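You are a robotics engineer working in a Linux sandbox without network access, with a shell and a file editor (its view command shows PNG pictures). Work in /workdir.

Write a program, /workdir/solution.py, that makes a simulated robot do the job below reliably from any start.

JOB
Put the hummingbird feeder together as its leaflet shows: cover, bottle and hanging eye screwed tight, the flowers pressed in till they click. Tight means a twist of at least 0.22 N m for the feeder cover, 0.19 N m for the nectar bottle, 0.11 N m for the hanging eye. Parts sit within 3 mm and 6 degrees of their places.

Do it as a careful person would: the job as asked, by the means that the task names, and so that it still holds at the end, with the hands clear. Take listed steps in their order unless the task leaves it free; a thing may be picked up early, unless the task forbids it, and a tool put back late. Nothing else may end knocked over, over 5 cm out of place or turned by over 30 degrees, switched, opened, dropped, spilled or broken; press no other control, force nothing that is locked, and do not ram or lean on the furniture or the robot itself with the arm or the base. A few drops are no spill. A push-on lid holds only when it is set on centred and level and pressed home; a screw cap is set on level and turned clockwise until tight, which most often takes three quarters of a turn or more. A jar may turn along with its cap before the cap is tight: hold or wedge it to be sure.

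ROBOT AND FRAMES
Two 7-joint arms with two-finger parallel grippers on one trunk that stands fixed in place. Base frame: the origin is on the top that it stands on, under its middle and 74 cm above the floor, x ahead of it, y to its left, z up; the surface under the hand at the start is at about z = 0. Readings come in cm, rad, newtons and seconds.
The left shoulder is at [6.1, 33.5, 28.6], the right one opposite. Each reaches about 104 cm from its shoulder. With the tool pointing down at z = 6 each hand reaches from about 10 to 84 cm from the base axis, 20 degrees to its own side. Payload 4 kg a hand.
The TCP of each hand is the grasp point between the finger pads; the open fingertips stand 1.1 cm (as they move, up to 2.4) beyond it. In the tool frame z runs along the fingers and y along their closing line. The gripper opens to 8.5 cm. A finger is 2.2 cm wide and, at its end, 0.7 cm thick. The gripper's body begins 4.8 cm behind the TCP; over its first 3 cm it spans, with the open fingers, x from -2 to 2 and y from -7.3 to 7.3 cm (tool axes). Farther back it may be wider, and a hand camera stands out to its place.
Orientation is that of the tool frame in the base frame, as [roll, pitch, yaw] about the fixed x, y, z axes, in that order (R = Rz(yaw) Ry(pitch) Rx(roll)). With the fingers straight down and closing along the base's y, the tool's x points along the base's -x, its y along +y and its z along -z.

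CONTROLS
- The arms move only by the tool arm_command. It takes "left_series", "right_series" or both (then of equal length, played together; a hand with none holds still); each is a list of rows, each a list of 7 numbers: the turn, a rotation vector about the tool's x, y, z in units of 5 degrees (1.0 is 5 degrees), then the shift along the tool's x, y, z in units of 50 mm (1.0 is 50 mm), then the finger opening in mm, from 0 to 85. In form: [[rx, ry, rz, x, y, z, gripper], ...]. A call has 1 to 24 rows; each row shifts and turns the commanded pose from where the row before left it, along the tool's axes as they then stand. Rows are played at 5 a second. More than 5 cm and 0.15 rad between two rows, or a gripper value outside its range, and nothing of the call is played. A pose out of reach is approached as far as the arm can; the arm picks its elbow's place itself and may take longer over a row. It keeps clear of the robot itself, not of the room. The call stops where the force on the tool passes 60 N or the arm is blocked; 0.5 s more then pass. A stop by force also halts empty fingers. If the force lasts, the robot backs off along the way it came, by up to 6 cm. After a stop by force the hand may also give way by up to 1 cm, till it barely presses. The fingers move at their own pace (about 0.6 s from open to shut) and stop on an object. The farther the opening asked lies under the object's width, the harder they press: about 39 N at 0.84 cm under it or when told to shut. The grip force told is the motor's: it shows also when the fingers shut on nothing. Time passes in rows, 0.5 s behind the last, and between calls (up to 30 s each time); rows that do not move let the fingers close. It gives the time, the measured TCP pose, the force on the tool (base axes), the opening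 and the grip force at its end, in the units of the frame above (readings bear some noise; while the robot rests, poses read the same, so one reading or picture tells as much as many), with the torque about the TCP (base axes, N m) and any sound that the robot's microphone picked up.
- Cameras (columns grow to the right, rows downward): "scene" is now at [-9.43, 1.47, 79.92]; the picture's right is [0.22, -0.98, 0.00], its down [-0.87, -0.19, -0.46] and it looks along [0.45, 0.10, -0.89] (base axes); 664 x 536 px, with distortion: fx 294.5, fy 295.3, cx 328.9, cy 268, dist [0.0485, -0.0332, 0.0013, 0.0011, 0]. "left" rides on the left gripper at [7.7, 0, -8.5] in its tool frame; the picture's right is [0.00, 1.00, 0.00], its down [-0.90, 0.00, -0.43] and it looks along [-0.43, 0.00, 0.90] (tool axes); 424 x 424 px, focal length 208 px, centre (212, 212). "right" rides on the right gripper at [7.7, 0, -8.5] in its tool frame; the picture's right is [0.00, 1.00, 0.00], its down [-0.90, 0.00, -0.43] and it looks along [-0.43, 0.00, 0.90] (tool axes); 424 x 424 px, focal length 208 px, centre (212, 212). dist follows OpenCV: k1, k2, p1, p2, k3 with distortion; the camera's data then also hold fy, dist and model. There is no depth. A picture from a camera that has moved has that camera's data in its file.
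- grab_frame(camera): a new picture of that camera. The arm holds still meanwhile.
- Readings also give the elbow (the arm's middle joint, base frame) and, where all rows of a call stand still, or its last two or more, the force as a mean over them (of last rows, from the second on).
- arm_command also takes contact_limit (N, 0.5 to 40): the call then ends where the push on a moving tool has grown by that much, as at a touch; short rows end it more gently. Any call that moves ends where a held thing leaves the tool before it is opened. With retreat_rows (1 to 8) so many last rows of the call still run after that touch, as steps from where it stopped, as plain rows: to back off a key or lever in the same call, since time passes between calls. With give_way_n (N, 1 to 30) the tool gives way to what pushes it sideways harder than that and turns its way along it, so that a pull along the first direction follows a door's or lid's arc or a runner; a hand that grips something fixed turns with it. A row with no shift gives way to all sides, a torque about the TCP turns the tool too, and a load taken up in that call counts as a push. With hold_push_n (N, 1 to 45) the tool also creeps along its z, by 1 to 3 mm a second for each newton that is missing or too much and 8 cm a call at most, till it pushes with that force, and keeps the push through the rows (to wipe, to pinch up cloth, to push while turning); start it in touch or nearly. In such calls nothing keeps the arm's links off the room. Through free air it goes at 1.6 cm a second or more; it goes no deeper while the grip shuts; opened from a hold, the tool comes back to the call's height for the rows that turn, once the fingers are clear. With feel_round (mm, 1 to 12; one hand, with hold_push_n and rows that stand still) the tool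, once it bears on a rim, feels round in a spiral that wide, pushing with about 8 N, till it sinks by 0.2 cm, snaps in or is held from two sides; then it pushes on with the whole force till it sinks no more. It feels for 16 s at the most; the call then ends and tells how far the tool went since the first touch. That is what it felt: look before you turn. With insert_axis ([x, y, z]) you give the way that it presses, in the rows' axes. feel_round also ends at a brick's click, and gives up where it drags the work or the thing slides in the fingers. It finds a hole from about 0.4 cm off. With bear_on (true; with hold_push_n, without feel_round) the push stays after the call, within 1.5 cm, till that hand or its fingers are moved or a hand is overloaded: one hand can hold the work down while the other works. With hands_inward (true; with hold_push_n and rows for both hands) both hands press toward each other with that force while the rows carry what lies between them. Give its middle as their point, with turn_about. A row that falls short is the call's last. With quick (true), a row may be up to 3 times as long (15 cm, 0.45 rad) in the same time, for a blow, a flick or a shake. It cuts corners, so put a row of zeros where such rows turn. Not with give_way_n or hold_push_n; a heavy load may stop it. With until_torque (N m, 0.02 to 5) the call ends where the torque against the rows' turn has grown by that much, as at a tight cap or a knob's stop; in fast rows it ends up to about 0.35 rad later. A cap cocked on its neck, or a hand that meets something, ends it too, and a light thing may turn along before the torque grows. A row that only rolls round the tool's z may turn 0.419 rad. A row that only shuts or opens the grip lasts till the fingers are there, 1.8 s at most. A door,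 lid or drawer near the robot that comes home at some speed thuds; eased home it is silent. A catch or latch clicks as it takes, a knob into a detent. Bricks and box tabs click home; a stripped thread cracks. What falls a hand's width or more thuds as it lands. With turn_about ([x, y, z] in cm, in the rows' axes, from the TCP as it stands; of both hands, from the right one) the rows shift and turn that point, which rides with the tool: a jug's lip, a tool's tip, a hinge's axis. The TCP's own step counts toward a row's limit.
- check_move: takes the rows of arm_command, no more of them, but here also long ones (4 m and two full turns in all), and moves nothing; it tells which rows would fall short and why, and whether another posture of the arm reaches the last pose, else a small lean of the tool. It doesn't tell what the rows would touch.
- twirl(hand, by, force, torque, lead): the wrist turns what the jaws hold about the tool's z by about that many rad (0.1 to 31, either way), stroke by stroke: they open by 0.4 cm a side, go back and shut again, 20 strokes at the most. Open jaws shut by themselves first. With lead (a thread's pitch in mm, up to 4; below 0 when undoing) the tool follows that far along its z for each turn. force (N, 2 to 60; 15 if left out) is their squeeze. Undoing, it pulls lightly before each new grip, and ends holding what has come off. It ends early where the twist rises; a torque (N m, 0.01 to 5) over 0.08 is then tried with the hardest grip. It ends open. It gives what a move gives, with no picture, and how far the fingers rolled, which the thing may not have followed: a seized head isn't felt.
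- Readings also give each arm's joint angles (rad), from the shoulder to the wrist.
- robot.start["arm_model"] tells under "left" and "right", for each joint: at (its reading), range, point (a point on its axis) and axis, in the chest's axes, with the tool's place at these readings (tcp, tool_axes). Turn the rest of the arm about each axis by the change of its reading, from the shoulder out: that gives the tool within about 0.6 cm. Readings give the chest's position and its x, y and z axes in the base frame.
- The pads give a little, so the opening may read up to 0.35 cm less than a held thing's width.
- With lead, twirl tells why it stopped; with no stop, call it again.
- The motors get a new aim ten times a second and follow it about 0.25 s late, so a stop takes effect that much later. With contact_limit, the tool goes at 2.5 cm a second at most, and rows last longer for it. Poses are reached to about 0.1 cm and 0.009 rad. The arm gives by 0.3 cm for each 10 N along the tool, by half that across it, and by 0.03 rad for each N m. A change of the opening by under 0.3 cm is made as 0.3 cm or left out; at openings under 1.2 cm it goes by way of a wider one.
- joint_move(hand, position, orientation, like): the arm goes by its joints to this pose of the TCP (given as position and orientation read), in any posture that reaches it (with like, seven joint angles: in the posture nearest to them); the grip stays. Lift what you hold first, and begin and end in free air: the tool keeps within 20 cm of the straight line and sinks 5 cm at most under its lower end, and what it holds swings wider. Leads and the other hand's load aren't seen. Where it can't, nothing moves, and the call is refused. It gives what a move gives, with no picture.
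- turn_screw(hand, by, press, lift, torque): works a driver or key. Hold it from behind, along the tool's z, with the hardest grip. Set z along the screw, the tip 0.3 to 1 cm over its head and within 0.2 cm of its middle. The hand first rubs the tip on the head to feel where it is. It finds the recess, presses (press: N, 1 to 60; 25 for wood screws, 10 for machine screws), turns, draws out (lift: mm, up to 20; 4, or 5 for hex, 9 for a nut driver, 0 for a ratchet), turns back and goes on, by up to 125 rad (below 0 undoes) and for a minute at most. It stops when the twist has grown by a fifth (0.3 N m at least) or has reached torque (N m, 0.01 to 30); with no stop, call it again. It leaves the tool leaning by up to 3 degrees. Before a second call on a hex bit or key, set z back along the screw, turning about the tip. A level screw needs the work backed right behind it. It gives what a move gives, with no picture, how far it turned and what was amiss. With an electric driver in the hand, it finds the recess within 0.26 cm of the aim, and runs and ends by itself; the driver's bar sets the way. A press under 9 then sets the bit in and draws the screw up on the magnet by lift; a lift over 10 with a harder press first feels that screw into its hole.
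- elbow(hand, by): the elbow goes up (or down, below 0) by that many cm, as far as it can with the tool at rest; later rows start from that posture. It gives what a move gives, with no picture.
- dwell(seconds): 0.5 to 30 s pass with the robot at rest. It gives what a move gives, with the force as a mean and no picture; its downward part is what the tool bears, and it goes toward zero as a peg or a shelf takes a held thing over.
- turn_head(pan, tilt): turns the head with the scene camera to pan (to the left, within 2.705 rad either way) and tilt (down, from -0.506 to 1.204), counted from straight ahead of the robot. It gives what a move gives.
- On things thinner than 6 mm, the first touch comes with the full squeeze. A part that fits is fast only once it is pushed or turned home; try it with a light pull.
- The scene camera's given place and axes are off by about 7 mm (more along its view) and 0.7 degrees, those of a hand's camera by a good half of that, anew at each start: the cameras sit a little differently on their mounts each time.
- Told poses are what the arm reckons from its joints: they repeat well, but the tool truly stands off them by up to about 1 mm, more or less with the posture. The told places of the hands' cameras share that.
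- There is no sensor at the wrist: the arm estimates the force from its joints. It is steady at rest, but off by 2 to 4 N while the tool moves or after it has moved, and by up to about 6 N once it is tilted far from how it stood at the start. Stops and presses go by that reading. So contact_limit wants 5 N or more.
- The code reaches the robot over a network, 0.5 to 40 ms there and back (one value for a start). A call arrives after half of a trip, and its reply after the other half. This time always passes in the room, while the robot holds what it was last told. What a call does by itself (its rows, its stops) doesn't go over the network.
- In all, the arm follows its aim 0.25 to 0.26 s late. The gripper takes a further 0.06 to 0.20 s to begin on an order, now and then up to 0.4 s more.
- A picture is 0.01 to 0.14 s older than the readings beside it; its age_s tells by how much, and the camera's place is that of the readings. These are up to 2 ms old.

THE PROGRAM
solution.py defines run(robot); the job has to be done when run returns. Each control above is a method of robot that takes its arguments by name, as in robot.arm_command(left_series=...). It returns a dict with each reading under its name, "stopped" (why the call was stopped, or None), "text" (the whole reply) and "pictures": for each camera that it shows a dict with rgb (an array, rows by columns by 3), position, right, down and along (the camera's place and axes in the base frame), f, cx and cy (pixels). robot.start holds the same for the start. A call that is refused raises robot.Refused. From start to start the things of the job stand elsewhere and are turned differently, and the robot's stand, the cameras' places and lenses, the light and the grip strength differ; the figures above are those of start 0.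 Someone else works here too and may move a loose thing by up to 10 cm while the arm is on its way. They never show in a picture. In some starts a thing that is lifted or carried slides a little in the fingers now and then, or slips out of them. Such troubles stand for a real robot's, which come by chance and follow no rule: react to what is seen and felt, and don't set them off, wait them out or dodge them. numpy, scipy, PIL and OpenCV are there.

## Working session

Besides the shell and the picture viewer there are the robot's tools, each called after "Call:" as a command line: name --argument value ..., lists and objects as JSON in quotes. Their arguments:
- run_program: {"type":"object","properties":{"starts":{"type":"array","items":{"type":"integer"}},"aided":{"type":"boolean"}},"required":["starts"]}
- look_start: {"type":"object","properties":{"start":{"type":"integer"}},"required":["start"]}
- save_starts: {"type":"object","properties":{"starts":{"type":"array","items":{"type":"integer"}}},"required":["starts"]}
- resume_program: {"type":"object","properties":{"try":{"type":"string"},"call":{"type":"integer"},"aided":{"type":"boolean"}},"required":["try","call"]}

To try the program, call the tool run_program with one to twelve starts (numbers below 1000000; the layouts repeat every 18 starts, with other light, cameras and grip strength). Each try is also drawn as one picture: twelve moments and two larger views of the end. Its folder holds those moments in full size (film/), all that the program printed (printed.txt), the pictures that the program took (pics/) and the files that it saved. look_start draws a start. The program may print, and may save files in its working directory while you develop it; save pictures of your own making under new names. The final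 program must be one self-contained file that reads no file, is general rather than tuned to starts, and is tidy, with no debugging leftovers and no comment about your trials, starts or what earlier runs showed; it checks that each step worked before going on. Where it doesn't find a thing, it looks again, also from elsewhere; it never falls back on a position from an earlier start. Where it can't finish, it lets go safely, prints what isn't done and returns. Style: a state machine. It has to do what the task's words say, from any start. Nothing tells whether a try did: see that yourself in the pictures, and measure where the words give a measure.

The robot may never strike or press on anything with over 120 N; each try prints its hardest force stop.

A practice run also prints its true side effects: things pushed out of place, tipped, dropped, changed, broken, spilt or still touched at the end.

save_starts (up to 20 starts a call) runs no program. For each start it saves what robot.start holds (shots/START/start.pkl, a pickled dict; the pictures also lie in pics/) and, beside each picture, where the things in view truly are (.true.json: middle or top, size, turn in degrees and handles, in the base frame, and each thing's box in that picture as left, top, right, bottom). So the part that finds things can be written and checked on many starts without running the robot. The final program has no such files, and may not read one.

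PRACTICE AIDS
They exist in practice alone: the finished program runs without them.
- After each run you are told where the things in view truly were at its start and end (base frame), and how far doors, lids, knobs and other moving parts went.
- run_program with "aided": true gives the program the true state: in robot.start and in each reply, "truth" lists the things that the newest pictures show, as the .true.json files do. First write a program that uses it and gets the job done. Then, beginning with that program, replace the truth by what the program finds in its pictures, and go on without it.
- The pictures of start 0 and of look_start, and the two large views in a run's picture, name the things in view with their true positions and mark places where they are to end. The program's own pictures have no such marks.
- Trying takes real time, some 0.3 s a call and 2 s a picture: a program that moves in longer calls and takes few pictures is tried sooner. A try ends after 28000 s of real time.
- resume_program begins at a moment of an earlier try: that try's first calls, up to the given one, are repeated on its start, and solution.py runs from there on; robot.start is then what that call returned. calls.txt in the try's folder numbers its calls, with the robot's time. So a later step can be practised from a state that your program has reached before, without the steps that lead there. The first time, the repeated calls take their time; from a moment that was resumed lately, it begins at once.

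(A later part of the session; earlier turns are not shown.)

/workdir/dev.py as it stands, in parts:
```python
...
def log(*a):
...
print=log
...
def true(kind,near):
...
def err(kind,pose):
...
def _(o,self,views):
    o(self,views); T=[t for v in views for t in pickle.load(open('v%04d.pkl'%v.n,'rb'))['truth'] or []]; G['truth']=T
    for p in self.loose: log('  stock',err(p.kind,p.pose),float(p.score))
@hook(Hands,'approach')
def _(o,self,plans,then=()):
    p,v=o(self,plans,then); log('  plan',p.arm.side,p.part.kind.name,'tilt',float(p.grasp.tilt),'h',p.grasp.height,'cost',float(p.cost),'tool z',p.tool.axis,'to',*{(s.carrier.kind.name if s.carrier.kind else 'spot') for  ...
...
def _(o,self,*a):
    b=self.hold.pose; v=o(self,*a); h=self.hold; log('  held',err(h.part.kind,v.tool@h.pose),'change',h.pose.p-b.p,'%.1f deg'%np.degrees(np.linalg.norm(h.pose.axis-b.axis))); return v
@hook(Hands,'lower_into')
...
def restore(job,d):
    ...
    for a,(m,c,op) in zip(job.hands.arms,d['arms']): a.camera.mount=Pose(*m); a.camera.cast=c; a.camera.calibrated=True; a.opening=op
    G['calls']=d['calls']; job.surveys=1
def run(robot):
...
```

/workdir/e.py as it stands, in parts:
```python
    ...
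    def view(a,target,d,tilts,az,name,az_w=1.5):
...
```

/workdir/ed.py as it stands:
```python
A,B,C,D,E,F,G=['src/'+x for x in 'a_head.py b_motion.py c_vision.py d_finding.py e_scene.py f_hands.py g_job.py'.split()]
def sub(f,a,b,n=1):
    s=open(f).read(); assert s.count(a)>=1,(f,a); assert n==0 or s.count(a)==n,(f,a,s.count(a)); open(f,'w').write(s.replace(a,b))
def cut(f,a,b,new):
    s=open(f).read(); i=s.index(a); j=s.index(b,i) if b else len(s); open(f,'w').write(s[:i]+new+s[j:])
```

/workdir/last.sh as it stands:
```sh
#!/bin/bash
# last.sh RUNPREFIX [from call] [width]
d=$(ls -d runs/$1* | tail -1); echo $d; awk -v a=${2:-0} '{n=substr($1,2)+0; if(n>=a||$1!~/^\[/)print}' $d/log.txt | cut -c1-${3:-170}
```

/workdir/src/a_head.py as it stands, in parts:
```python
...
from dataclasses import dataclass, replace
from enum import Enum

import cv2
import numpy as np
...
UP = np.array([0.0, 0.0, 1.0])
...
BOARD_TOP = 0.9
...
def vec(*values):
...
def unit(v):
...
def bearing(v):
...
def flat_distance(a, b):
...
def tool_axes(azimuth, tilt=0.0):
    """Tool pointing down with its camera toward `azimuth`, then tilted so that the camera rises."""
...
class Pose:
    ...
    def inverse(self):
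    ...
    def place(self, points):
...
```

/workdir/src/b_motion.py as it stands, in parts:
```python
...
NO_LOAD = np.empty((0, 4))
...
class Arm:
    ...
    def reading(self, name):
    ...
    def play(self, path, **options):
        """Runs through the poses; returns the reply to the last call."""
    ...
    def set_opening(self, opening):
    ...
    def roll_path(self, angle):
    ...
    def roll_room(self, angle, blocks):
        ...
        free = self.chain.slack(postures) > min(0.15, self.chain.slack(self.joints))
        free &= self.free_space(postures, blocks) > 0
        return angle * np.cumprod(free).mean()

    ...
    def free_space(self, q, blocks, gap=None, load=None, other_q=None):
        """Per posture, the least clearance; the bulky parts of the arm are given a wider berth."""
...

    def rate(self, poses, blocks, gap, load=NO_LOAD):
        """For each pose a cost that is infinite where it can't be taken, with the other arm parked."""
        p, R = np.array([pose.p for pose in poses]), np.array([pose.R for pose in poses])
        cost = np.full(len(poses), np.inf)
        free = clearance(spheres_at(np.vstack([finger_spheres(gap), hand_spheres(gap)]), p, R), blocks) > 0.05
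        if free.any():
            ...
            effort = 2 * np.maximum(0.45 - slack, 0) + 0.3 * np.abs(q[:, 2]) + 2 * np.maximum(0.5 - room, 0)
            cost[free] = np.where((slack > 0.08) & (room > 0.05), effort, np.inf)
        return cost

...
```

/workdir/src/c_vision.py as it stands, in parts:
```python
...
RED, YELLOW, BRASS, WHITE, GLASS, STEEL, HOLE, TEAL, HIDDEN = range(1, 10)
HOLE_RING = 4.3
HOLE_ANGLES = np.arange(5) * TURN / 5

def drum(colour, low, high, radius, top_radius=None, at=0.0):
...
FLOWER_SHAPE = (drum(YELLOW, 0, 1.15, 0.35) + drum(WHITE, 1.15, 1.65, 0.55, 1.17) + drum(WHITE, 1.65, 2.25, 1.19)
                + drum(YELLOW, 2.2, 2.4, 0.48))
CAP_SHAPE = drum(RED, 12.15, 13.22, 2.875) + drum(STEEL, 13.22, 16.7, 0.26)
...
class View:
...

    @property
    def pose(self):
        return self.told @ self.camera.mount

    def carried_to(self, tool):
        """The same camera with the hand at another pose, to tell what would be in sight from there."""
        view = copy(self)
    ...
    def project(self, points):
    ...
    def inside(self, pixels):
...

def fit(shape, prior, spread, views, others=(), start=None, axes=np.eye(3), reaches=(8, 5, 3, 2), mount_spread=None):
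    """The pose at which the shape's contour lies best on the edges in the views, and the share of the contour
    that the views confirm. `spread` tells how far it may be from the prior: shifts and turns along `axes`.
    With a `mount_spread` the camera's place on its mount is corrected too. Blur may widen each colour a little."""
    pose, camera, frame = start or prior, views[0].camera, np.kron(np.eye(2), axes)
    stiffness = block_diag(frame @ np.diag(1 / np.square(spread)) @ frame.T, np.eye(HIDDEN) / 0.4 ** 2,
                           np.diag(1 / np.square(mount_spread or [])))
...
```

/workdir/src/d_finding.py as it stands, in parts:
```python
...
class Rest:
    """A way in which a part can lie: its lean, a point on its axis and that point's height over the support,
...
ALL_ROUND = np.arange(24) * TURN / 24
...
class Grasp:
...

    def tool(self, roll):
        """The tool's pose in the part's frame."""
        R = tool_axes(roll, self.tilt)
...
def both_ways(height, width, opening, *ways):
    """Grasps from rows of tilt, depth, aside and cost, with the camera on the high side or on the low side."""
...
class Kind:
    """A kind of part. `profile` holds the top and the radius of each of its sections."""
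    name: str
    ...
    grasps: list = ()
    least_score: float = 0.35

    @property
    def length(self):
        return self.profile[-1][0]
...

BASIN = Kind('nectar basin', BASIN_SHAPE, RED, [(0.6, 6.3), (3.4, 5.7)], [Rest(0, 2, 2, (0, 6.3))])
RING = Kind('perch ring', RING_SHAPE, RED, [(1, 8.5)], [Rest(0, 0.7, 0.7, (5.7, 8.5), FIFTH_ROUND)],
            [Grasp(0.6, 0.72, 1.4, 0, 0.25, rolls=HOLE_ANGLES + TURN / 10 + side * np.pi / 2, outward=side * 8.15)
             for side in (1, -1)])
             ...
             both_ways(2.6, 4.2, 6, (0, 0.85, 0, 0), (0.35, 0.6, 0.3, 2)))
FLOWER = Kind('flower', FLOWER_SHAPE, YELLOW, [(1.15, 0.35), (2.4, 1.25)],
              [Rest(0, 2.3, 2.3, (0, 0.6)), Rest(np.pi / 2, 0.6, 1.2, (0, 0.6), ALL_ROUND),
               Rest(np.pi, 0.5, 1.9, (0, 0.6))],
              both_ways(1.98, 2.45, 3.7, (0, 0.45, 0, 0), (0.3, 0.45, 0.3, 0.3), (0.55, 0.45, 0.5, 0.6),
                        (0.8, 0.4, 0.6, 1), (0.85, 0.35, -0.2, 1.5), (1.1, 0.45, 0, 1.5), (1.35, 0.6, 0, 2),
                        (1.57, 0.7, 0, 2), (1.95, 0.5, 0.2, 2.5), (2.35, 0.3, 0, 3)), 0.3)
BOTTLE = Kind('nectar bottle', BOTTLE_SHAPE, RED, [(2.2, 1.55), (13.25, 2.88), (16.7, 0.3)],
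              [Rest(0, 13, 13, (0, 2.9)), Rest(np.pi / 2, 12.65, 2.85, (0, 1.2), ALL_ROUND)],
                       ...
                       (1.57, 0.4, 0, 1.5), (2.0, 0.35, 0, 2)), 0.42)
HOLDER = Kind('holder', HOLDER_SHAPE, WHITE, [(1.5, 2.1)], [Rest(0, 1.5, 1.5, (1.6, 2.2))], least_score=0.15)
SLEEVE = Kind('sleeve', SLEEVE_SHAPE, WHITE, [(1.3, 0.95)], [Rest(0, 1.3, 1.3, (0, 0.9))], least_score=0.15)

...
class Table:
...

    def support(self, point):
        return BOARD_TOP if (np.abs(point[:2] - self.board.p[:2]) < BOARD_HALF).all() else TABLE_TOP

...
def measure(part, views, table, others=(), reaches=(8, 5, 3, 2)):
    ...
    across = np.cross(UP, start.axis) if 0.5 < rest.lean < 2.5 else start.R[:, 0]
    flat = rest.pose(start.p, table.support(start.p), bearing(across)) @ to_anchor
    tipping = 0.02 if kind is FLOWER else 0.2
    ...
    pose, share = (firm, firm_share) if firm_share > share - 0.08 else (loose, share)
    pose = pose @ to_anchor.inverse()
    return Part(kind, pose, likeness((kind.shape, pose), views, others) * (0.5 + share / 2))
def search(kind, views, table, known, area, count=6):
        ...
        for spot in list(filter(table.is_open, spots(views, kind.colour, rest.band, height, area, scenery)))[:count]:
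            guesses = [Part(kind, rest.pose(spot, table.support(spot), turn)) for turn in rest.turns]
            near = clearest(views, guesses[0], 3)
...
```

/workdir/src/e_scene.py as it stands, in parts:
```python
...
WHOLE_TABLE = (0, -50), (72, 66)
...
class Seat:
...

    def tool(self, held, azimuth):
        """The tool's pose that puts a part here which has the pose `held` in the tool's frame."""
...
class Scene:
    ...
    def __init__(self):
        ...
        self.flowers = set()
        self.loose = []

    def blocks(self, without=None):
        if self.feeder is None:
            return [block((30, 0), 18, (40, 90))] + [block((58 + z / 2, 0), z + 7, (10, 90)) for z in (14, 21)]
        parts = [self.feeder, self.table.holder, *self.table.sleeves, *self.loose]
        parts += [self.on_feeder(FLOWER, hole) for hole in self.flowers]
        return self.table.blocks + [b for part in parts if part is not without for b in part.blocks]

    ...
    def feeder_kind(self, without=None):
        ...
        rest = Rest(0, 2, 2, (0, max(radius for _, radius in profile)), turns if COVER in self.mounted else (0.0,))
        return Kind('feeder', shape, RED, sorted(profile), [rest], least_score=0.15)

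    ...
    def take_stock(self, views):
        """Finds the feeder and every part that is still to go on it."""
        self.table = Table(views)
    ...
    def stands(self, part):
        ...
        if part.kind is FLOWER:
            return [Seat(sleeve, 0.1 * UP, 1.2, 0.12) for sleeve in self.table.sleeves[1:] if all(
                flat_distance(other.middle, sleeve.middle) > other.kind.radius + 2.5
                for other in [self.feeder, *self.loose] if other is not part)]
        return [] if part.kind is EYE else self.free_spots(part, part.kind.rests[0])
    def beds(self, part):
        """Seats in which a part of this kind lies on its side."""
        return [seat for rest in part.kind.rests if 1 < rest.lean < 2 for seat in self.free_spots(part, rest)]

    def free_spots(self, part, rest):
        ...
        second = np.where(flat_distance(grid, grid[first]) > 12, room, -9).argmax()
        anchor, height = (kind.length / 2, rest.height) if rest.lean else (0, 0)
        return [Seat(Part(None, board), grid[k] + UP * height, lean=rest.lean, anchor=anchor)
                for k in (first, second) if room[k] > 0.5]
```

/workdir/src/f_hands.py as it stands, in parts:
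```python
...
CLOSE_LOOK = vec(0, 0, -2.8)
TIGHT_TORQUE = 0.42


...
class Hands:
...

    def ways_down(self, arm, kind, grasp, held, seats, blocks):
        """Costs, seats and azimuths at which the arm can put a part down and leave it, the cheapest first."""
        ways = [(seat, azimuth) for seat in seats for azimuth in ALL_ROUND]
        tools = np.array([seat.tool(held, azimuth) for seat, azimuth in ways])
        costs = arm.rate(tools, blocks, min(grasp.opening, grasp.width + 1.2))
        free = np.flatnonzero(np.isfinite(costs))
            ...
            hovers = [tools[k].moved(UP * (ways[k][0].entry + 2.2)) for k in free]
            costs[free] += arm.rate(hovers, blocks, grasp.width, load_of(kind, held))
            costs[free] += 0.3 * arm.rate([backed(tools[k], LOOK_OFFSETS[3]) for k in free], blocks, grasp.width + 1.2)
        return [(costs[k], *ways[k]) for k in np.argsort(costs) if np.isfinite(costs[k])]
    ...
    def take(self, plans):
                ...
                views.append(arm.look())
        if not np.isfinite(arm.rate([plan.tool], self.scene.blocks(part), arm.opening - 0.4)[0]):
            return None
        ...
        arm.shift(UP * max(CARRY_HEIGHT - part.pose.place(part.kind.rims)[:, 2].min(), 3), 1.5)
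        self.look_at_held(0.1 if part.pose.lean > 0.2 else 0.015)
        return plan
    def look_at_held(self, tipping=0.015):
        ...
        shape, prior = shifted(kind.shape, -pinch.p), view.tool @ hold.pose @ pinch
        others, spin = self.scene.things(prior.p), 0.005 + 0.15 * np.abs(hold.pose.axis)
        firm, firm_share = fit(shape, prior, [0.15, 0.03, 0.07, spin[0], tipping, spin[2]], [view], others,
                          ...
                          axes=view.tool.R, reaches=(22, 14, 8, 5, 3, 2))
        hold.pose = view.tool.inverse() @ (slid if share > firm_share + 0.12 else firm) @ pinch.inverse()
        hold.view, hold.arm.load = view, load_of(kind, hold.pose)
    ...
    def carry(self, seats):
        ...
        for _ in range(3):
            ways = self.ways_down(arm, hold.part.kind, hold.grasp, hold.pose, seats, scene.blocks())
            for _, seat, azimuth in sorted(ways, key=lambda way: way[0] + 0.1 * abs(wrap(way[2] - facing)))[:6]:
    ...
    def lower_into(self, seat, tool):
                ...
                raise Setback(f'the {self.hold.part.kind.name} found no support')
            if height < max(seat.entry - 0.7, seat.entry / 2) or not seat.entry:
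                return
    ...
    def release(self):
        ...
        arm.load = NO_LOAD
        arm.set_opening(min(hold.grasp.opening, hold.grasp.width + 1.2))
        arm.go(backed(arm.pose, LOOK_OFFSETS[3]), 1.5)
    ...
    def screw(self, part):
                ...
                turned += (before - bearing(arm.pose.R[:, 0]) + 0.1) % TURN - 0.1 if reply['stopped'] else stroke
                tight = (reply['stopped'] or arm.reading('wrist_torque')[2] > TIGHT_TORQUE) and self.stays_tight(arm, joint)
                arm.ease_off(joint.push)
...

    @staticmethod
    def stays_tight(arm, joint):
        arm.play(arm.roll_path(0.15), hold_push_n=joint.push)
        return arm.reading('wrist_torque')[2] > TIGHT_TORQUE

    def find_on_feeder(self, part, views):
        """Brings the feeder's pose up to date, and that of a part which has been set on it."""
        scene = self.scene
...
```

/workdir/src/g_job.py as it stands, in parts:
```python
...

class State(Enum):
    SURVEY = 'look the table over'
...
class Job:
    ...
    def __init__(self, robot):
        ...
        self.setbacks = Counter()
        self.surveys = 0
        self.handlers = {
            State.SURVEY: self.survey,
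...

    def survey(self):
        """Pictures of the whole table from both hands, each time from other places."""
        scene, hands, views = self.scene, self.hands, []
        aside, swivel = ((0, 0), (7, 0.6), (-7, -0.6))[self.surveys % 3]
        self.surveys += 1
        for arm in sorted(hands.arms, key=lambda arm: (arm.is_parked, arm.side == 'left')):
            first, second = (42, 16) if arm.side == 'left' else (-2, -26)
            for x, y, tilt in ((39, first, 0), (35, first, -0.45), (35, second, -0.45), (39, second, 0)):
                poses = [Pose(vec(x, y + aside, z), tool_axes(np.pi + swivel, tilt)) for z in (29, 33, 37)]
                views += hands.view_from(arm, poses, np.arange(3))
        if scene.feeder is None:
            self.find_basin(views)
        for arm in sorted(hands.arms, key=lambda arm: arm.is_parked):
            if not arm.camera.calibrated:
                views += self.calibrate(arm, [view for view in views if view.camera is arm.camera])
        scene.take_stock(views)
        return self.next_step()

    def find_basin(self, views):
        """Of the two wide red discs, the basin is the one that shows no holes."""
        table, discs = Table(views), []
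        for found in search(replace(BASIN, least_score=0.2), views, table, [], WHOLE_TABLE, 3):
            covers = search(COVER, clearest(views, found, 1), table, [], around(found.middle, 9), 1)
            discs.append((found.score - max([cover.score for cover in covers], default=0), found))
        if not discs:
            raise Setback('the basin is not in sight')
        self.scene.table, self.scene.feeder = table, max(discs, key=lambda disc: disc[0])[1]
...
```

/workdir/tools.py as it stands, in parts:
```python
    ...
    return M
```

```bash
cd /workdir; ./last.sh 024_start1 100 150 | grep -v -e ' gap 2' -e 'step:' | awk '/stock/ && !/flower/{next}1' | cut -c1-150 | awk 'NR<5||(NR>18&&NR<62)'; ls runs/024_start1/noway* runs/024_start8/noway*
```

```text
runs/024_start1
[109 191s]   gap 4.16
[116 204s]    push 11  rows 15 d [ 0.09 -0.05 -0.4 ] F [-2.6 -3.  11.5] Tz -0.04 
[122 220s]    push 11  rows 19 d [ 0.01  0.14 -0.23] F [-0.3 -0.7  0.1] Tz -0.25 stopped in row 8 (right hand):
[158 271s]   seen flower [22.25 39.26  3.02] lean 1 ERR [-0.05 -0.14  0.92] t0 moved 0.97 score 0.65
[160 272s]   seen flower [22.24 39.33  2.1 ] lean 0 ERR [-0.06 -0.07 -0.  ] t0 moved 0.96 score 0.62
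[168 279s]   held flower [22.22 39.32  6.24] lean 3 ERR [0.02 0.02 0.14] t2 change [ 0.05  0.03 -0.04] 3.2 deg
[168 279s] setback: no way to put the flower down
[171 282s]   held flower [31.74 35.57  7.93] lean 1 ERR [-0.06  0.07  0.13] t2 change [ 0.06 -0.06 -0.02] 0.9 deg
[171 282s]   seen sleeve [28.61 38.54  1.55] lean 0 moved 0.34 score 0.72
[173 283s]   held flower [28.58 38.69  5.47] lean 1 ERR [-0.12  0.19  0.67] t1 change [ 0.32 -0.03 -0.46] 1.7 deg
[395 471s]   lowered [1.38, 0.84, 0.81, 1.23, 0.83, 0.85, 0.84, 1.43, 1.73, 1.95, 1.38, 1.25, 1.92, 0.72, 1.91, 1.9, 0.72, 1.84, 1.83, 1.88, 0.69, 1.8
[395 471s] setback: the flower does not go into its seat
[398 473s]   held flower [31.52 35.74  7.97] lean 1 ERR [-0.08  0.24  0.57] t1 change [-0.    0.   -0.03] 0.7 deg
[398 473s]   seen sleeve [28.6  38.53  1.55] lean 0 moved 0.02 score 0.78
[400 474s]   held flower [28.58 38.52  5.05] lean 0 ERR [-0.02  0.22  0.55] t1 change [-0.01 -0.01 -0.03] 0.8 deg
[610 658s]   lowered [1.41, 1.65, 0.64, 1.14, 0.65, 1.12, 0.66, 1.8, 0.66, 1.09, 1.55, 1.62, 1.52, 1.72, 1.84, 1.8, 1.69, 1.78, 1.78, 1.77, 0.64, 1.77
[610 658s] setback: the flower does not go into its seat
[613 660s]   held flower [31.42 35.69  7.86] lean 0 ERR [-0.08  0.19  0.46] t5 change [ 0.02 -0.   -0.  ] 0.1 deg
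[613 660s]   seen sleeve [28.69 38.51  2.08] lean 3 moved 0.64 score 0.87
[615 661s]   held flower [28.67 38.5   5.65] lean 1 ERR [-0.03  0.2   0.45] t5 change [ 0.01 -0.02 -0.02] 0.6 deg
[658 703s]   lowered [1.24, 1.25, 1.21, 1.22, 1.23, 1.26, 1.24, 1.25, 0.09] at [-0.02  0.33  0.09] tool z [ 0.    0.27 -0.96]
[683 753s]   stock flower [28.78 38.5   2.11] lean 0 ERR [ 0.08  0.   -0.19] t0 0.51
[683 753s]   stock flower [25.62 55.19  2.08] lean 0 ERR [ 0.02 -0.01 -0.02] t0 0.47
[683 753s]   stock flower [22.99 47.65  2.06] lean 0 ERR [-0.01 -0.05 -0.04] t0 0.46
[683 753s]   stock flower [27.92 50.28  2.09] lean 0 ERR [ 0.02 -0.02 -0.01] t0 0.44
[685 770s]   plan left flower tilt -0.55 h 1.98 cost 1.50 tool z [-0.48 -0.21 -0.85] to feeder
[685 770s]   seen flower [23.06 47.71  2.1 ] lean 0 ERR [0.06 0.01 0.  ] t0 moved 0.11 score 0.50
[687 772s]   seen flower [23.04 47.71  2.11] lean 0 ERR [0.04 0.01 0.01] t0 moved 0.02 score 0.47
[694 778s]   held flower [23.06 47.64  6.19] lean 1 ERR [ 0.06 -0.06 -0.01] t1 change [-0.    0.03  0.02] 0.8 deg
[696 782s]   held flower [31.37 24.39 10.37] lean 1 ERR [ 0.07 -0.11 -0.03] t1 change [-0.11  0.05  0.  ] 1.3 deg
[696 782s]   seen feeder [31.34 23.46  2.58] lean 0 ERR [ 0.04 -0.04 -0.02] t0 moved 0.10 score 0.45
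[698 783s]   held flower [35.6  24.5   7.48] lean 1 ERR [ 0.   -0.   -0.02] t2 change [ 0.02 -0.    0.01] 1.0 deg
[701 787s]    ! heard: snap
[701 787s]   pressed [0.05] at [0.04 0.   0.05] tool z [-0.42 -0.25 -0.87]
[708 815s]   plan right flower tilt 0.80 h 1.98 cost 2.45 tool z [-0.11  0.71 -0.7 ] to feeder
[708 815s]   seen flower [25.48 55.17  2.1 ] lean 0 ERR [-0.12 -0.03  0.  ] t0 moved 0.14 score 0.60
[710 816s]   seen flower [25.49 55.19  2.1 ] lean 0 ERR [-0.11 -0.01  0.  ] t0 moved 0.02 score 0.59
[721 826s]   held flower [25.62 55.29  6.36] lean 13 ERR [ 0.12 -0.01  0.06] t1 change [ 0.07  0.42 -0.12] 13.3 deg
[721 826s] setback: no way to put the flower down
[724 829s]   held flower [23.08 37.81  8.91] lean 3 ERR [0.08 0.01 0.01] t13 change [ 0.03 -0.07 -0.03] 2.4 deg
[724 829s]   seen sleeve [28.67 43.56  1.55] lean 0 moved 0.23 score 0.63
[726 831s]   held flower [28.69 43.49  4.84] lean 3 ERR [ 0.19 -0.01  0.04] t11 change [-0.01  0.08 -0.07] 2.8 deg
[782 883s]   lowered [1.34, 1.38, 1.2, 1.35, 1.33, 1.36, 1.32, 1.38, 0.45] at [ 0.33 -0.07  0.45] tool z [-0.34  0.68 -0.65]
[804 935s]   stock flower [28.74 38.43  2.1 ] lean 0 ERR [ 0.04 -0.17 -0.2 ] t0 0.64
[804 935s]   stock flower [28.59 43.45  2.1 ] lean 0 ERR [-0.01 -0.05 -0.2 ] t0 0.61
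[804 935s]   stock flower [27.91 50.18  2.1 ] lean 0 ERR [ 0.01 -0.12  0.  ] t0 0.52ls: cannot access 'runs/024_start1/noway*': No such file or directory
ls: cannot access 'runs/024_start8/noway*': No such file or directory
```

```bash
cd /workdir; ./last.sh 024_start8 200 150 | grep -v -e ' gap 2' -e 'step:' | awk '/stock/ && !/flower/{next}1' | cut -c1-150 | tail -42
```

```text
[256 470s]   held flower [21.51 33.93  6.16] lean 0 ERR [ 0.01  0.13 -0.04] t1 change [ 0.1  -0.05  0.01] 0.0 deg
[258 472s]   held flower [25.06 20.56 10.53] lean 0 ERR [-0.04  0.16  0.03] t1 change [-0.02 -0.02 -0.02] 0.0 deg
[258 472s]   seen feeder [31.69 24.07  2.62] lean 0 ERR [-0.11  0.07  0.02] t0 moved 0.10 score 0.62
[260 473s]   held flower [28.98 20.76  7.5 ] lean 0 ERR [-0.02  0.06  0.  ] t1 change [-0.06 -0.02  0.  ] 0.2 deg
[268 483s]    ! heard: snap
[268 483s]    push 16  rows 10 d [-0.03  0.04 -0.14] F [-1.8 -4.8 15.6] Tz -0.26 
[269 483s]   pressed [0.15] at [0.   0.04 0.01] tool z [ 0.  0. -1.]
[275 505s]   plan left flower tilt -0.30 h 1.98 cost 1.64 tool z [-0.28 -0.1  -0.96] to feeder
[275 505s]   seen flower [26.97 48.43  2.67] lean 0 ERR [0.27 0.03 0.57] t0 moved 0.67 score 0.50
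[277 506s]   seen flower [26.65 48.29  2.12] lean 0 ERR [-0.05 -0.11  0.02] t0 moved 0.67 score 0.42
[288 515s]   held flower [26.67 48.27  6.21] lean 1 ERR [-0.13 -0.13  0.01] t0 change [-0.03  0.03 -0.01] 0.7 deg
[290 518s]   held flower [30.01 19.61 11.3 ] lean 1 ERR [-0.09 -0.09 -0.  ] t1 change [ 0.02  0.03 -0.  ] 0.6 deg
[290 518s]   seen feeder [31.72 23.97  2.61] lean 0 ERR [-0.08 -0.03  0.01] t0 moved 0.12 score 0.57
[292 519s]   held flower [35.81 25.13  7.5 ] lean 1 ERR [-0.09 -0.07  0.  ] t1 change [-0.07  0.01 -0.01] 0.9 deg
[295 525s]    ! heard: snap
[295 525s]    push 16  rows 10 d [-0.01 -0.02 -0.14] F [-4.3 -1.6 14.4] Tz -0.04 
[296 526s]   pressed [0.15] at [-0.01 -0.04  0.02] tool z [-0.25 -0.06 -0.97]
[298 528s] setback: no flower is in sight
[324 589s]   stock flower [17.61 47.31  1.2 ] lean 90 ERR [-0.19  0.51  0.  ] t90 0.75
[324 589s]   stock flower [24.58 53.97  2.1 ] lean 0 ERR [-0.02 -0.03  0.  ] t0 0.45
[327 607s]   plan right flower tilt 0.80 h 1.98 cost 1.92 tool z [-0.24  0.68 -0.7 ] to feeder
[327 607s]   seen flower [24.57 54.    2.1 ] lean 0 ERR [-0.03 -0.    0.  ] t0 moved 0.03 score 0.51
[329 609s]   seen flower [24.54 54.05  2.09] lean 0 ERR [-0.06  0.05 -0.01] t0 moved 0.05 score 0.53
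[339 619s]   held flower [24.52 54.03  6.22] lean 4 ERR [0.02 0.03 0.02] t1 change [ 0.    0.11 -0.01] 4.1 deg
[339 619s] setback: no way to put the flower down
[342 622s]   held flower [31.66 40.73  7.94] lean 1 ERR [-0.04  0.03  0.04] t4 change [ 0.04 -0.05 -0.01] 1.4 deg
[342 622s]   seen sleeve [28.66 43.63  1.55] lean 0 moved 0.26 score 0.63
[344 623s]   held flower [28.65 43.58  4.95] lean 1 ERR [-0.05  0.08  0.05] t2 change [-0.04  0.03 -0.03] 1.4 deg
[351 630s]   lowered [0.15] at [ 0.02 -0.01  0.15] tool z [-0.4   0.59 -0.7 ]
[378 691s]   stock flower [17.72 46.76  1.19] lean 90 ERR [-0.08 -0.04 -0.01] t90 0.55
[381 712s]   plan left flower tilt 1.95 h 1.98 cost 3.84 tool z [-0.35 -0.12 -0.93] to spot
[381 712s]   seen flower [17.8  46.88  2.  ] lean 91 ERR [-0.    0.08  0.8 ] t90 moved 1.00 score 0.65
[383 713s]   seen flower [17.71 46.83  1.21] lean 90 ERR [-0.09  0.03  0.01] t90 moved 0.84 score 0.45
[394 722s]   held flower [17.68 46.89  6.34] lean 87 ERR [-0.12 -0.01  0.04] t90 change [0.02 0.02 0.03] 2.4 deg
[404 743s]   lowered [0.09] at [-0.05  0.05  0.09] tool z [-0.32 -0.09 -0.94]
[408 752s]   plan left flower tilt 1.35 h 1.98 cost 2.53 tool z [ 0.21  0.04 -0.98] to spot
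[408 752s]   seen flower [27.58 -4.73  2.1 ] lean 0 ERR [-1.02 -0.23  0.4 ] t61 moved 3.20 score 0.05
[410 756s]   plan left flower tilt 0.30 h 1.98 cost 0.98 tool z [-0.29 -0.04 -0.96] to feeder
[410 756s]   seen flower [27.92 -4.68  2.1 ] lean 0 ERR [-0.68 -0.18  0.4 ] t61 moved 0.34 score 0.31
[412 758s] setback: the flower is not where it was
[417 775s] not done: press the flowers in, set the bottle in, screw the bottle tight, put the ant moat over the stud, set the hanging eye on, screw th
[417 775s] cpu 114.76
```

```bash
cd /workdir; cat > u4.py <<'EOF'
from vu import *
ims=[]
for r,n in (('024_start0',265),('024_start0',267),('024_start1',168),('024_start1',173),('024_start1',721),('024_start8',383),('024_start8',410),('024_start8',394)):
    v=lv(r,n); t=min(tr(v,'flower'),key=lambda t:np.linalg.norm(vec(*t['centre'])-v.tool.p)); print(n,t['centre'],t['tilt'],t.get('turn'),t.get('yaw'))
    ims.append(draw(v,[],vec(*t['centre']),36,6))
save(ims,4)
EOF
python3 u4.py
```

```text
265 [17.0, 44.0, 1.2] 0 None -130.0
267 [17.0, 44.0, 1.2] 0 None -130.0
168 [22.2, 39.3, 6.1] 2 None 150.0
173 [28.7, 38.5, 4.8] 1 None 157.0
721 [25.5, 55.3, 6.3] 1 None 178.0
383 [17.8, 46.8, 1.2] 90 None -68.0
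410 [28.6, -4.5, 1.7] 61 None -55.0
394 [17.8, 46.9, 6.3] 90 None -68.0
```

View /workdir/tmp/a.png

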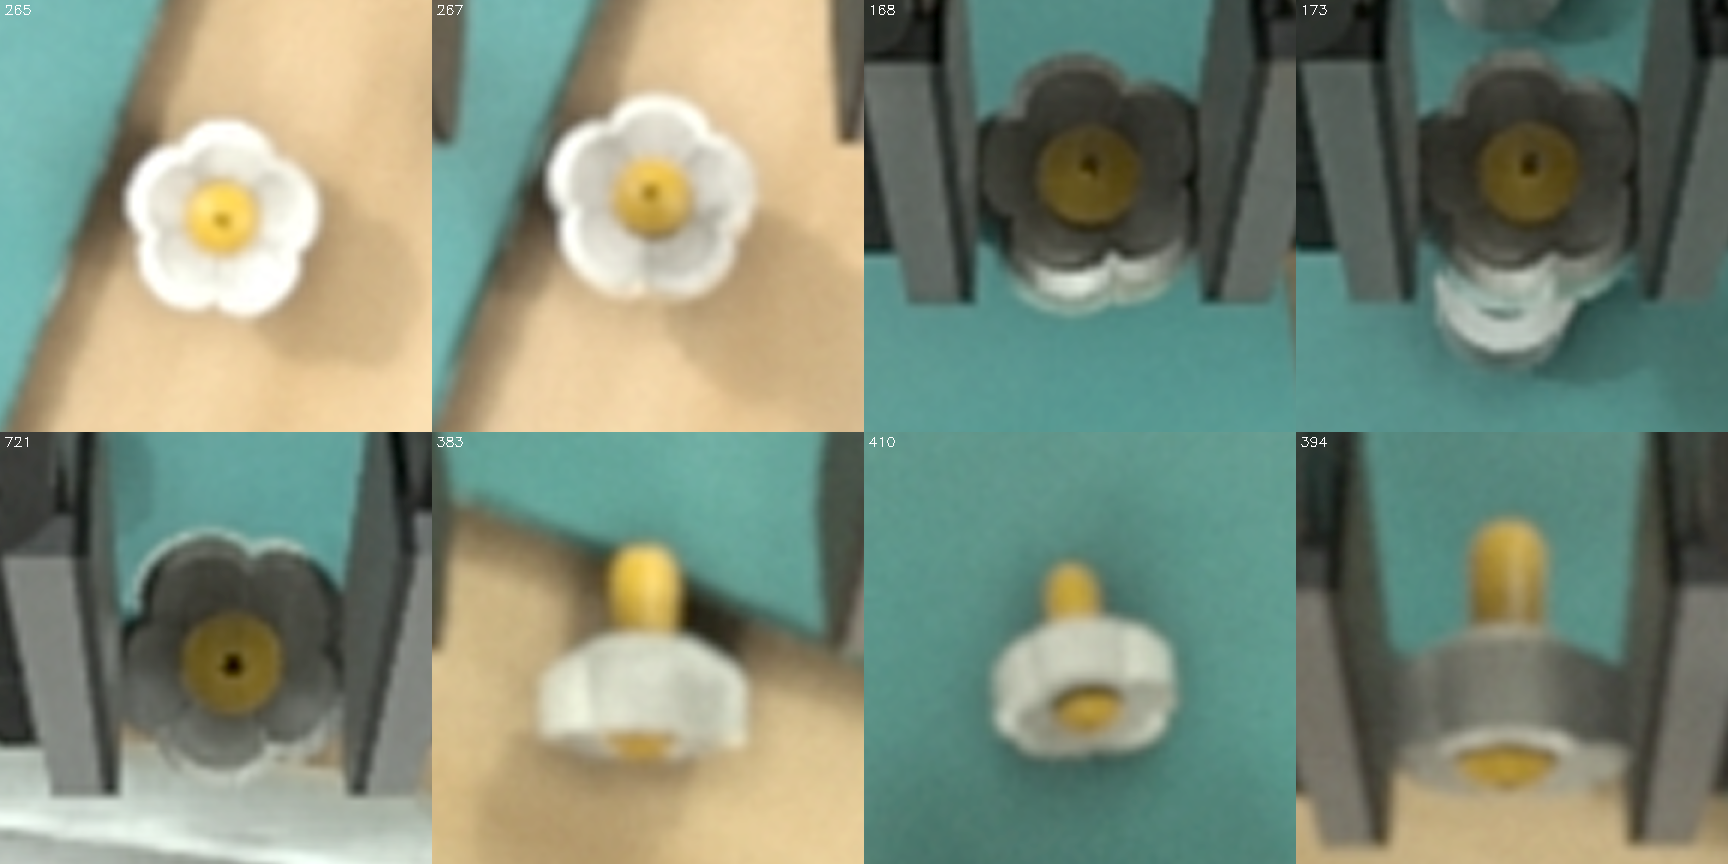

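```bash
cd /workdir; python3 - <<'EOF'
from ed import *
# ---- vision
sub(C,'''                + drum(YELLOW, 2.2, 2.4, 0.48))''','''                + drum(YELLOW, 2.05, 2.3, 0.51) + drum(YELLOW, 2.3, 2.4, 0.51, 0.25))''')
sub(C,'''HOLE_RING = 4.3
''','''FRINGES = np.array([0.4, 0.4, 1.0, 0.4, 1.5, 0.4, 0.4, 0.4, 0.4])
HOLE_RING = 4.3
''')
sub(C,'''def fit(shape, prior, spread, views, others=(), start=None, axes=np.eye(3), reaches=(8, 5, 3, 2), mount_spread=None):''',
'''def fit(shape, prior, spread, views, others=(), start=None, axes=np.eye(6), reaches=(8, 5, 3, 2), mount_spread=None):''')
sub(C,'''    With a `mount_spread` the camera's place on its mount is corrected too. Blur may widen each colour a little."""
    pose, camera, frame = start or prior, views[0].camera, np.kron(np.eye(2), axes)
    stiffness = block_diag(frame @ np.diag(1 / np.square(spread)) @ frame.T, np.eye(HIDDEN) / 0.4 ** 2,''',
'''    With a `mount_spread` the camera's place on its mount is corrected too. Each colour may show wider or
    narrower than it is by about its fringe, in pixels."""
    pose, camera = start or prior, views[0].camera
    stiffness = block_diag(axes @ np.diag(1 / np.square(spread)) @ axes.T, np.diag(1 / FRINGES ** 2),''')
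# ---- parts
sub(D,'''    """A kind of part. `profile` holds the top and the radius of each of its sections."""''',
'''    """A kind of part. `profile` holds the top and the radius of each of its sections; a kind that `tips`
    may rest askew on an edge or turn between the fingers."""''')
sub(D,'''    least_score: float = 0.35

''','''    least_score: float = 0.35
    tips: bool = True

''')
sub(D,'''[Rest(0, 2, 2, (0, 6.3))])''','''[Rest(0, 2, 2, (0, 6.3))], tips=False)''')
cut(D,"FLOWER = Kind(","BOTTLE = Kind(",'''FLOWER = Kind('flower', FLOWER_SHAPE, YELLOW, [(1.15, 0.35), (2.4, 1.25)],
              [Rest(0, 2.3, 2.3, (0, 0.6)), Rest(1.07, 0.6, 0.58, (0, 0.6), ALL_ROUND),
               Rest(np.pi / 2, 0.6, 1.2, (0, 0.6), ALL_ROUND), Rest(np.pi, 0.5, 1.9, (0, 0.6))],
              both_ways(1.98, 2.45, 3.7, (0, 0.45, 0, 0), (0.3, 0.4, 0.6, 0.3), (0.55, 0.36, 0.68, 0.6),
                        (0.8, 0.33, 0.68, 1), (0.85, 0.35, -0.2, 1.5), (1.1, 0.45, 0, 1.5), (1.35, 0.6, 0, 2),
                        (1.57, 0.7, 0, 2), (1.95, 0.5, 0.2, 2.5), (2.35, 0.3, 0, 3)), 0.3, False)
''')
sub(D,"(1.6, 2.2))], least_score=0.15)","(1.6, 2.2))], (), 0.15, False)")
sub(D,"(0, 0.9))], least_score=0.15)","(0, 0.9))], (), 0.15, False)")
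sub(D,'''    def support(self, point):
''','''    def support(self, point, kind=None):
        """The height of what bears a part at this point."""
        if kind is FLOWER and any(flat_distance(point, sleeve.middle) < 0.5 for sleeve in self.sleeves):
            return BOARD_TOP + SLEEVE_FLOOR
''')
sub(D,'''HOLDER = Kind(''','''SLEEVE_FLOOR = 0.2
HOLDER = Kind(''')
cut(D,"    flat = rest.pose(start.p, table.support(start.p), bearing(across))","    pose = pose @ to_anchor.inverse()",
'''    flat = rest.pose(start.p, table.support(start.p, kind), bearing(across)) @ to_anchor
    firm_spread = [2, 2, 0.03, 0.005, 0.005, 0.5]
    loose, share = fit(shape, flat, [2, 2, 0.6, 0.2, 0.2, 0.5] if kind.tips else firm_spread, views, others,
                       start if kind.tips else flat, reaches=reaches)
    flat = Pose(vec(*loose.p[:2], table.support(loose.p, kind) + rest.height), flat.R)
    firm, firm_share = fit(shape, flat, firm_spread, views, others, loose, reaches=(4, 3, 2))
    pose, share = (loose, share) if kind.tips and share > firm_share + 0.08 else (firm, firm_share)
''')
sub(D,"rest.pose(spot, table.support(spot), turn)","rest.pose(spot, table.support(spot, kind), turn)")
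sub(E,"[rest], least_score=0.15)","[rest], least_score=0.15, tips=False)")
sub(E,"Seat(sleeve, 0.1 * UP, 1.2, 0.12) for sleeve in self.table.sleeves[1:] if all(\n                flat_distance(other.middle, sleeve.middle) > other.kind.radius + 2.5\n                for other in [self.feeder, *self.loose] if other is not part)]",
 "Seat(sleeve, SLEEVE_FLOOR * UP, 1.1, 0.12) for sleeve in self.table.sleeves[1:] if all(\n                flat_distance(other.middle, sleeve.middle) > (1 if other is part else other.kind.radius + 2.5)\n                for other in [self.feeder, *self.loose])]")
sub(E,'''    def tool(self, held, azimuth):''','''    @property
    def azimuths(self):
        return ALL_ROUND + (0 if self.hole is None else bearing(self.carrier.pose.R @ self.offset))

    def tool(self, held, azimuth):''')
sub(E,'''        return [seat for rest in part.kind.rests if 1 < rest.lean < 2 for seat in self.free_spots(part, rest)]''',
'''        return self.free_spots(part, part.kind.rests[1]) if len(part.kind.rests) > 1 else []''')
sub(E,'''        anchor, height = (kind.length / 2, rest.height) if rest.lean else (0, 0)
''','''        anchor = kind.length / 2 if rest.lean else 0
        height = rest.height + (anchor - rest.anchor) * np.cos(rest.lean)
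''')
# ---- motion
sub(B,'''    def rate(self, poses, blocks, gap, load=NO_LOAD):
        """For each pose a cost that is infinite where it can't be taken, with the other arm parked."""''',
'''    def rate(self, poses, blocks, gap, load=NO_LOAD, margin=0.1):
        """For each pose a cost that is infinite where it can't be taken with this margin, the other arm parked."""''')
sub(B,"p, R), blocks) > 0.05","p, R), blocks) > margin")
sub(B,"np.where((slack > 0.08) & (room > 0.05), effort, np.inf)","np.where((slack > 0.1 + margin / 3) & (room > margin), effort, np.inf)")
sub(B,"free &= self.free_space(postures, blocks) > 0","free &= self.free_space(postures, blocks) > min(0, self.free_space(self.joints, blocks)[0] - 0.15)")
# ---- hands
sub(F,'''    def ways_down(self, arm, kind, grasp, held, seats, blocks):''','''    def ways_down(self, arm, kind, grasp, held, seats, blocks, margin=0.1):''')
sub(F,"for azimuth in ALL_ROUND]\n        tools = np.array([seat.tool(held, azimuth) for seat, azimuth in ways])\n        costs = arm.rate(tools, blocks, min(grasp.opening, grasp.width + 1.2))",
"for azimuth in seat.azimuths]\n        tools = [seat.tool(held, azimuth) for seat, azimuth in ways]\n        costs = arm.rate(tools, blocks, grasp.release, margin=margin)")
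sub(F,"arm.rate(hovers, blocks, grasp.width, load_of(kind, held))\n            costs[free] += 0.3 * arm.rate([backed(tools[k], LOOK_OFFSETS[3]) for k in free], blocks, grasp.width + 1.2)",
"arm.rate(hovers, blocks, grasp.width, load_of(kind, held), margin)\n            retreats = [backed(tools[k], LOOK_OFFSETS[3]) for k in free]\n            costs[free] += 0.3 * arm.rate(retreats, blocks, grasp.release, margin=margin)")
sub(F,"hold.pose, seats, scene.blocks())","hold.pose, seats, scene.blocks(), -0.1)")
sub(F,"arm.set_opening(min(hold.grasp.opening, hold.grasp.width + 1.2))","arm.set_opening(hold.grasp.release)")
sub(F,"arm.opening - 0.4)[0])","arm.opening - 0.4, margin=-0.1)[0])")
sub(D,'''    def tool(self, roll):
        """The tool's pose in the part's frame."""''','''    @property
    def release(self):
        return min(self.opening, self.width + 1.2)

    def tool(self, roll):
        """The tool's pose in the part's frame."""''')
cut(F,"        others, spin = self.scene.things(prior.p)","        hold.pose = view.tool.inverse() @ (slid",
'''        across, others = view.tool.R[:, 1], self.scene.things(prior.p)
        axes = block_diag(*(np.c_[unit(np.cross(across, along)), across, along] for along in (UP, prior.axis)))
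        firm, firm_share = fit(shape, prior, [0.1, 0.03, 0.04, 0.005, tipping, 0.15], [view], others,
                               axes=axes, reaches=(7, 4, 3, 2))
        slid, share = fit(shape, prior, [0.15, 0.04, 0.4, 0.005, 0.2 if kind.tips else tipping, 0.15], [view], others,
                          axes=axes, reaches=(22, 14, 8, 5, 3, 2))
''')
sub(F,"self.look_at_held(0.1 if part.pose.lean > 0.2 else 0.015)","self.look_at_held(0.1 if part.kind.tips and part.pose.lean > 0.2 else 0.015)")
sub(F,"height < max(seat.entry - 0.7, seat.entry / 2)","height < max(seat.entry - 1.3, 0.55 * seat.entry)")
cut(F,"    @staticmethod\n    def stays_tight","    def find_on_feeder",'''    @staticmethod
    def stays_tight(arm):
        """Whether the twist stays high when the hand, pushing firmly, turns on a little."""
        arm.play([arm.pose] * 4 + arm.roll_path(0.15), hold_push_n=FIRM_PUSH)
        return arm.reading('wrist_torque')[2] > TIGHT_TORQUE

''')
sub(F,"self.stays_tight(arm, joint)","self.stays_tight(arm)")
sub(F,"TIGHT_TORQUE = 0.42\n","TIGHT_TORQUE = 0.45\nFIRM_PUSH = 10\n")
# ---- survey until complete
sub(E,'''        """Finds the feeder and every part that is still to go on it."""''','''        """Finds the feeder and the parts that are still to go on it; tells whether all of them were seen."""''')
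sub(E,'''        self.loose = []
        for kind in (RING, COVER, BOTTLE, MOAT, FLOWER, EYE):
            wanted = 5 - len(self.flowers) if kind is FLOWER else int(kind not in self.mounted)
            if wanted:
                known = [self.feeder, *self.loose]
                self.loose += search(kind, views, self.table, known, WHOLE_TABLE, 5 + 2 * wanted)[:wanted]
''','''        self.loose = []
        wanted = {kind: 5 - len(self.flowers) if kind is FLOWER else int(kind not in self.mounted)
                  for kind in (RING, COVER, BOTTLE, MOAT, FLOWER, EYE)}
        for kind, count in wanted.items():
            if count:
                self.loose += search(kind, views, self.table, [self.feeder, *self.loose], WHOLE_TABLE, 5 + 2 * count)[:count]
        return len(self.loose) == sum(wanted.values())
''')
cut(G,"    def survey(self):","    def find_basin",'''    def survey(self):
        """Looks the table over, from more and more places while a part is missing."""
        views = []
        for _ in SWEEPS:
            views += self.sweep()
            if self.scene.feeder is None:
                self.find_basin(views)
            for arm in sorted(self.hands.arms, key=lambda arm: arm.is_parked):
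                if not arm.camera.calibrated:
                    views += self.calibrate(arm, [view for view in views if view.camera is arm.camera])
            if self.scene.take_stock(views):
                break
        return self.next_step()

    def sweep(self):
        """Pictures of the whole table from both hands, each time from other places."""
        aside, swivel = next(self.sweeps)
        views = []
        for arm in sorted(self.hands.arms, key=lambda arm: (arm.is_parked, arm.side == 'left')):
            first, second = (42, 16) if arm.side == 'left' else (-2, -26)
            for x, y, tilt in ((39, first, 0), (35, first, -0.45), (35, second, -0.45), (39, second, 0)):
                poses = [Pose(vec(x, y + aside, z), tool_axes(np.pi + swivel, tilt)) for z in (29, 33, 37)]
                views += self.hands.view_from(arm, poses, np.arange(3))
        return views

''')
sub(G,"        self.surveys = 0\n","        self.sweeps = cycle(SWEEPS)\n")
sub(G,"class State(Enum):","SWEEPS = (0, 0), (7, 0.6), (-7, -0.6)\n\n\nclass State(Enum):")
sub(A,"from enum import Enum\n","from enum import Enum\nfrom itertools import cycle\n")
sub('dev.py',"; job.surveys=1","")
sub('dev.py',"    o(self,views); T=[","    r=o(self,views); T=[")
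sub('dev.py',"    for p in self.loose: log('  stock',err(p.kind,p.pose),float(p.score))\n","    for p in self.loose: log('  stock',err(p.kind,p.pose),float(p.score))\n    return r\n")
sub('dev.py',"log('  held',err(h.part.kind,v.tool@h.pose),'change',h.pose.p-b.p,'%.1f deg'%np.degrees(np.linalg.norm(h.pose.axis-b.axis)))",
 "t=true(h.part.kind,(v.tool@h.pose).place(UP*h.part.kind.length/2)); log('  held',err(h.part.kind,v.tool@h.pose),'ch',h.pose.p-b.p,'%.1fd'%np.degrees(np.linalg.norm(h.pose.axis-b.axis)),'TRUE' if t else '',v.tool.inverse().place(t['centre']) if t else '')")
EOF
cat > u5.py <<'EOF'
from vu import *
# survey completeness on the first sweep
for r in ('024_start0','024_start1','024_start8'):
    s=scene_of(r,60); st=sorted(int(f[-8:-4]) for f in glob.glob(rd(r)+'/state*'))[0]; V=lvs(r,0,st); last={v.side:v.camera for v in lvs(r,st,st+200)}
    for v in V: v.camera=last[v.side]
    t0=time.time(); print(r,s.take_stock(V),time.time()-t0)
    T=[t for v in V for t in v.truth]
    for p in s.loose:
        t=min([t for t in T if p.kind.name.split()[-1] in t['name']],key=lambda t:np.linalg.norm(t['centre']-p.middle)); print('  ',p.kind.name,p.middle,p.middle-t['centre'],round(np.degrees(p.pose.lean)),t['tilt'],round(p.score,2))
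    if r!='024_start1':
        miss=vec(17,44,1.2) if r[-1]=='0' else vec(17.8,46.8,1.2)
        print([(v.name,v.project(miss).round()) for v in V if v.inside(v.project(miss))])
EOF
python3 u5.py
```

```text
024_start0 False 10.281621217727661
   perch ring [42.53 44.31  1.35] [ 0.03 -0.19 -0.05] 0 0 0.76
   feeder cover [16.94 -7.01  2.36] [ 0.04 -0.01 -0.04] 6 6 0.75
   nectar bottle [47.33 -9.01  9.24] [-0.07 -0.01 -0.06] 0 0 0.53
   ant moat [47.   -1.42  2.  ] [-0.3   0.08 -0.  ] 0 0 0.62
   flower [22.21 33.09  2.08] [ 0.01 -0.11 -0.02] 0 0 0.61
   flower [18.42 26.44  1.2 ] [ 0.02 -0.06  0.  ] 0 0 0.58
   flower [22.69 38.72  2.11] [-0.01 -0.08  0.01] 0 0 0.58
   flower [25.77  7.5   2.12] [-0.03 -0.    0.02] 0 0 0.43
   hanging eye [33.92  2.85  1.59] [ 0.02 -0.05 -0.01] 101 101 0.62
[('25', array([307., 319.])), ('35', array([314., 315.]))]
024_start1 True 10.972905397415161
   perch ring [42.52 44.36  1.37] [ 0.02 -0.14 -0.03] 0 0 0.76
   feeder cover [23.35  2.67  2.63] [ 0.05 -0.13  0.03] 0 0 0.79
   nectar bottle [58.36 -5.64  2.87] [-0.04 -0.14  0.07] 90 90 0.39
   ant moat [35.88 11.7   1.99] [-0.02 -0.1  -0.01] 0 0 0.92
   flower [16.71 35.26  1.22] [ 0.01 -0.14  0.02] 0 0 0.63
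   flower [23.01 47.73  2.1 ] [ 0.01 -0.07 -0.  ] 0 0 0.6
   flower [22.28 39.31  2.1 ] [-0.02 -0.09  0.  ] 0 0 0.57
   flower [27.91 50.31  2.1 ] [ 0.01 -0.09 -0.  ] 0 0 0.56
   flower [25.61 55.23  2.1 ] [ 0.01 -0.07  0.  ] 0 0 0.53
   hanging eye [46.65 -1.9   1.6 ] [-0.05  0.    0.  ] 101 101 0.63
024_start8 True 9.71973204612732
   perch ring [42.46 44.43  1.45] [-0.04 -0.07  0.05] 0 0 0.71
   feeder cover [22.51  1.47  2.63] [ 0.01 -0.03  0.03] 0 0 0.63
   nectar bottle [47.39 -8.93  9.3 ] [-0.01  0.07 -0.  ] 0 0 0.56
   ant moat [34.22  5.43  2.  ] [ 0.02  0.03 -0.  ] 0 0 0.79
   flower [17.5  47.12  1.2 ] [-0.3   0.32  0.  ] 90 91 0.67
   flower [21.53 33.63  2.12] [-0.07 -0.07  0.02] 0 0 0.54
   flower [17.05 25.16  1.25] [-0.05 -0.04  0.05] 0 0 0.5
   flower [24.54 53.99  2.1 ] [-0.06 -0.01 -0.  ] 0 0 0.41
   flower [26.64 48.33  2.1 ] [-0.06 -0.07 -0.  ] 0 0 0.35
   hanging eye [46.93 -0.95  1.61] [0.13 0.05 0.01] 101 101 0.66
[('25', array([298., 330.])), ('35', array([304., 329.]))]
```

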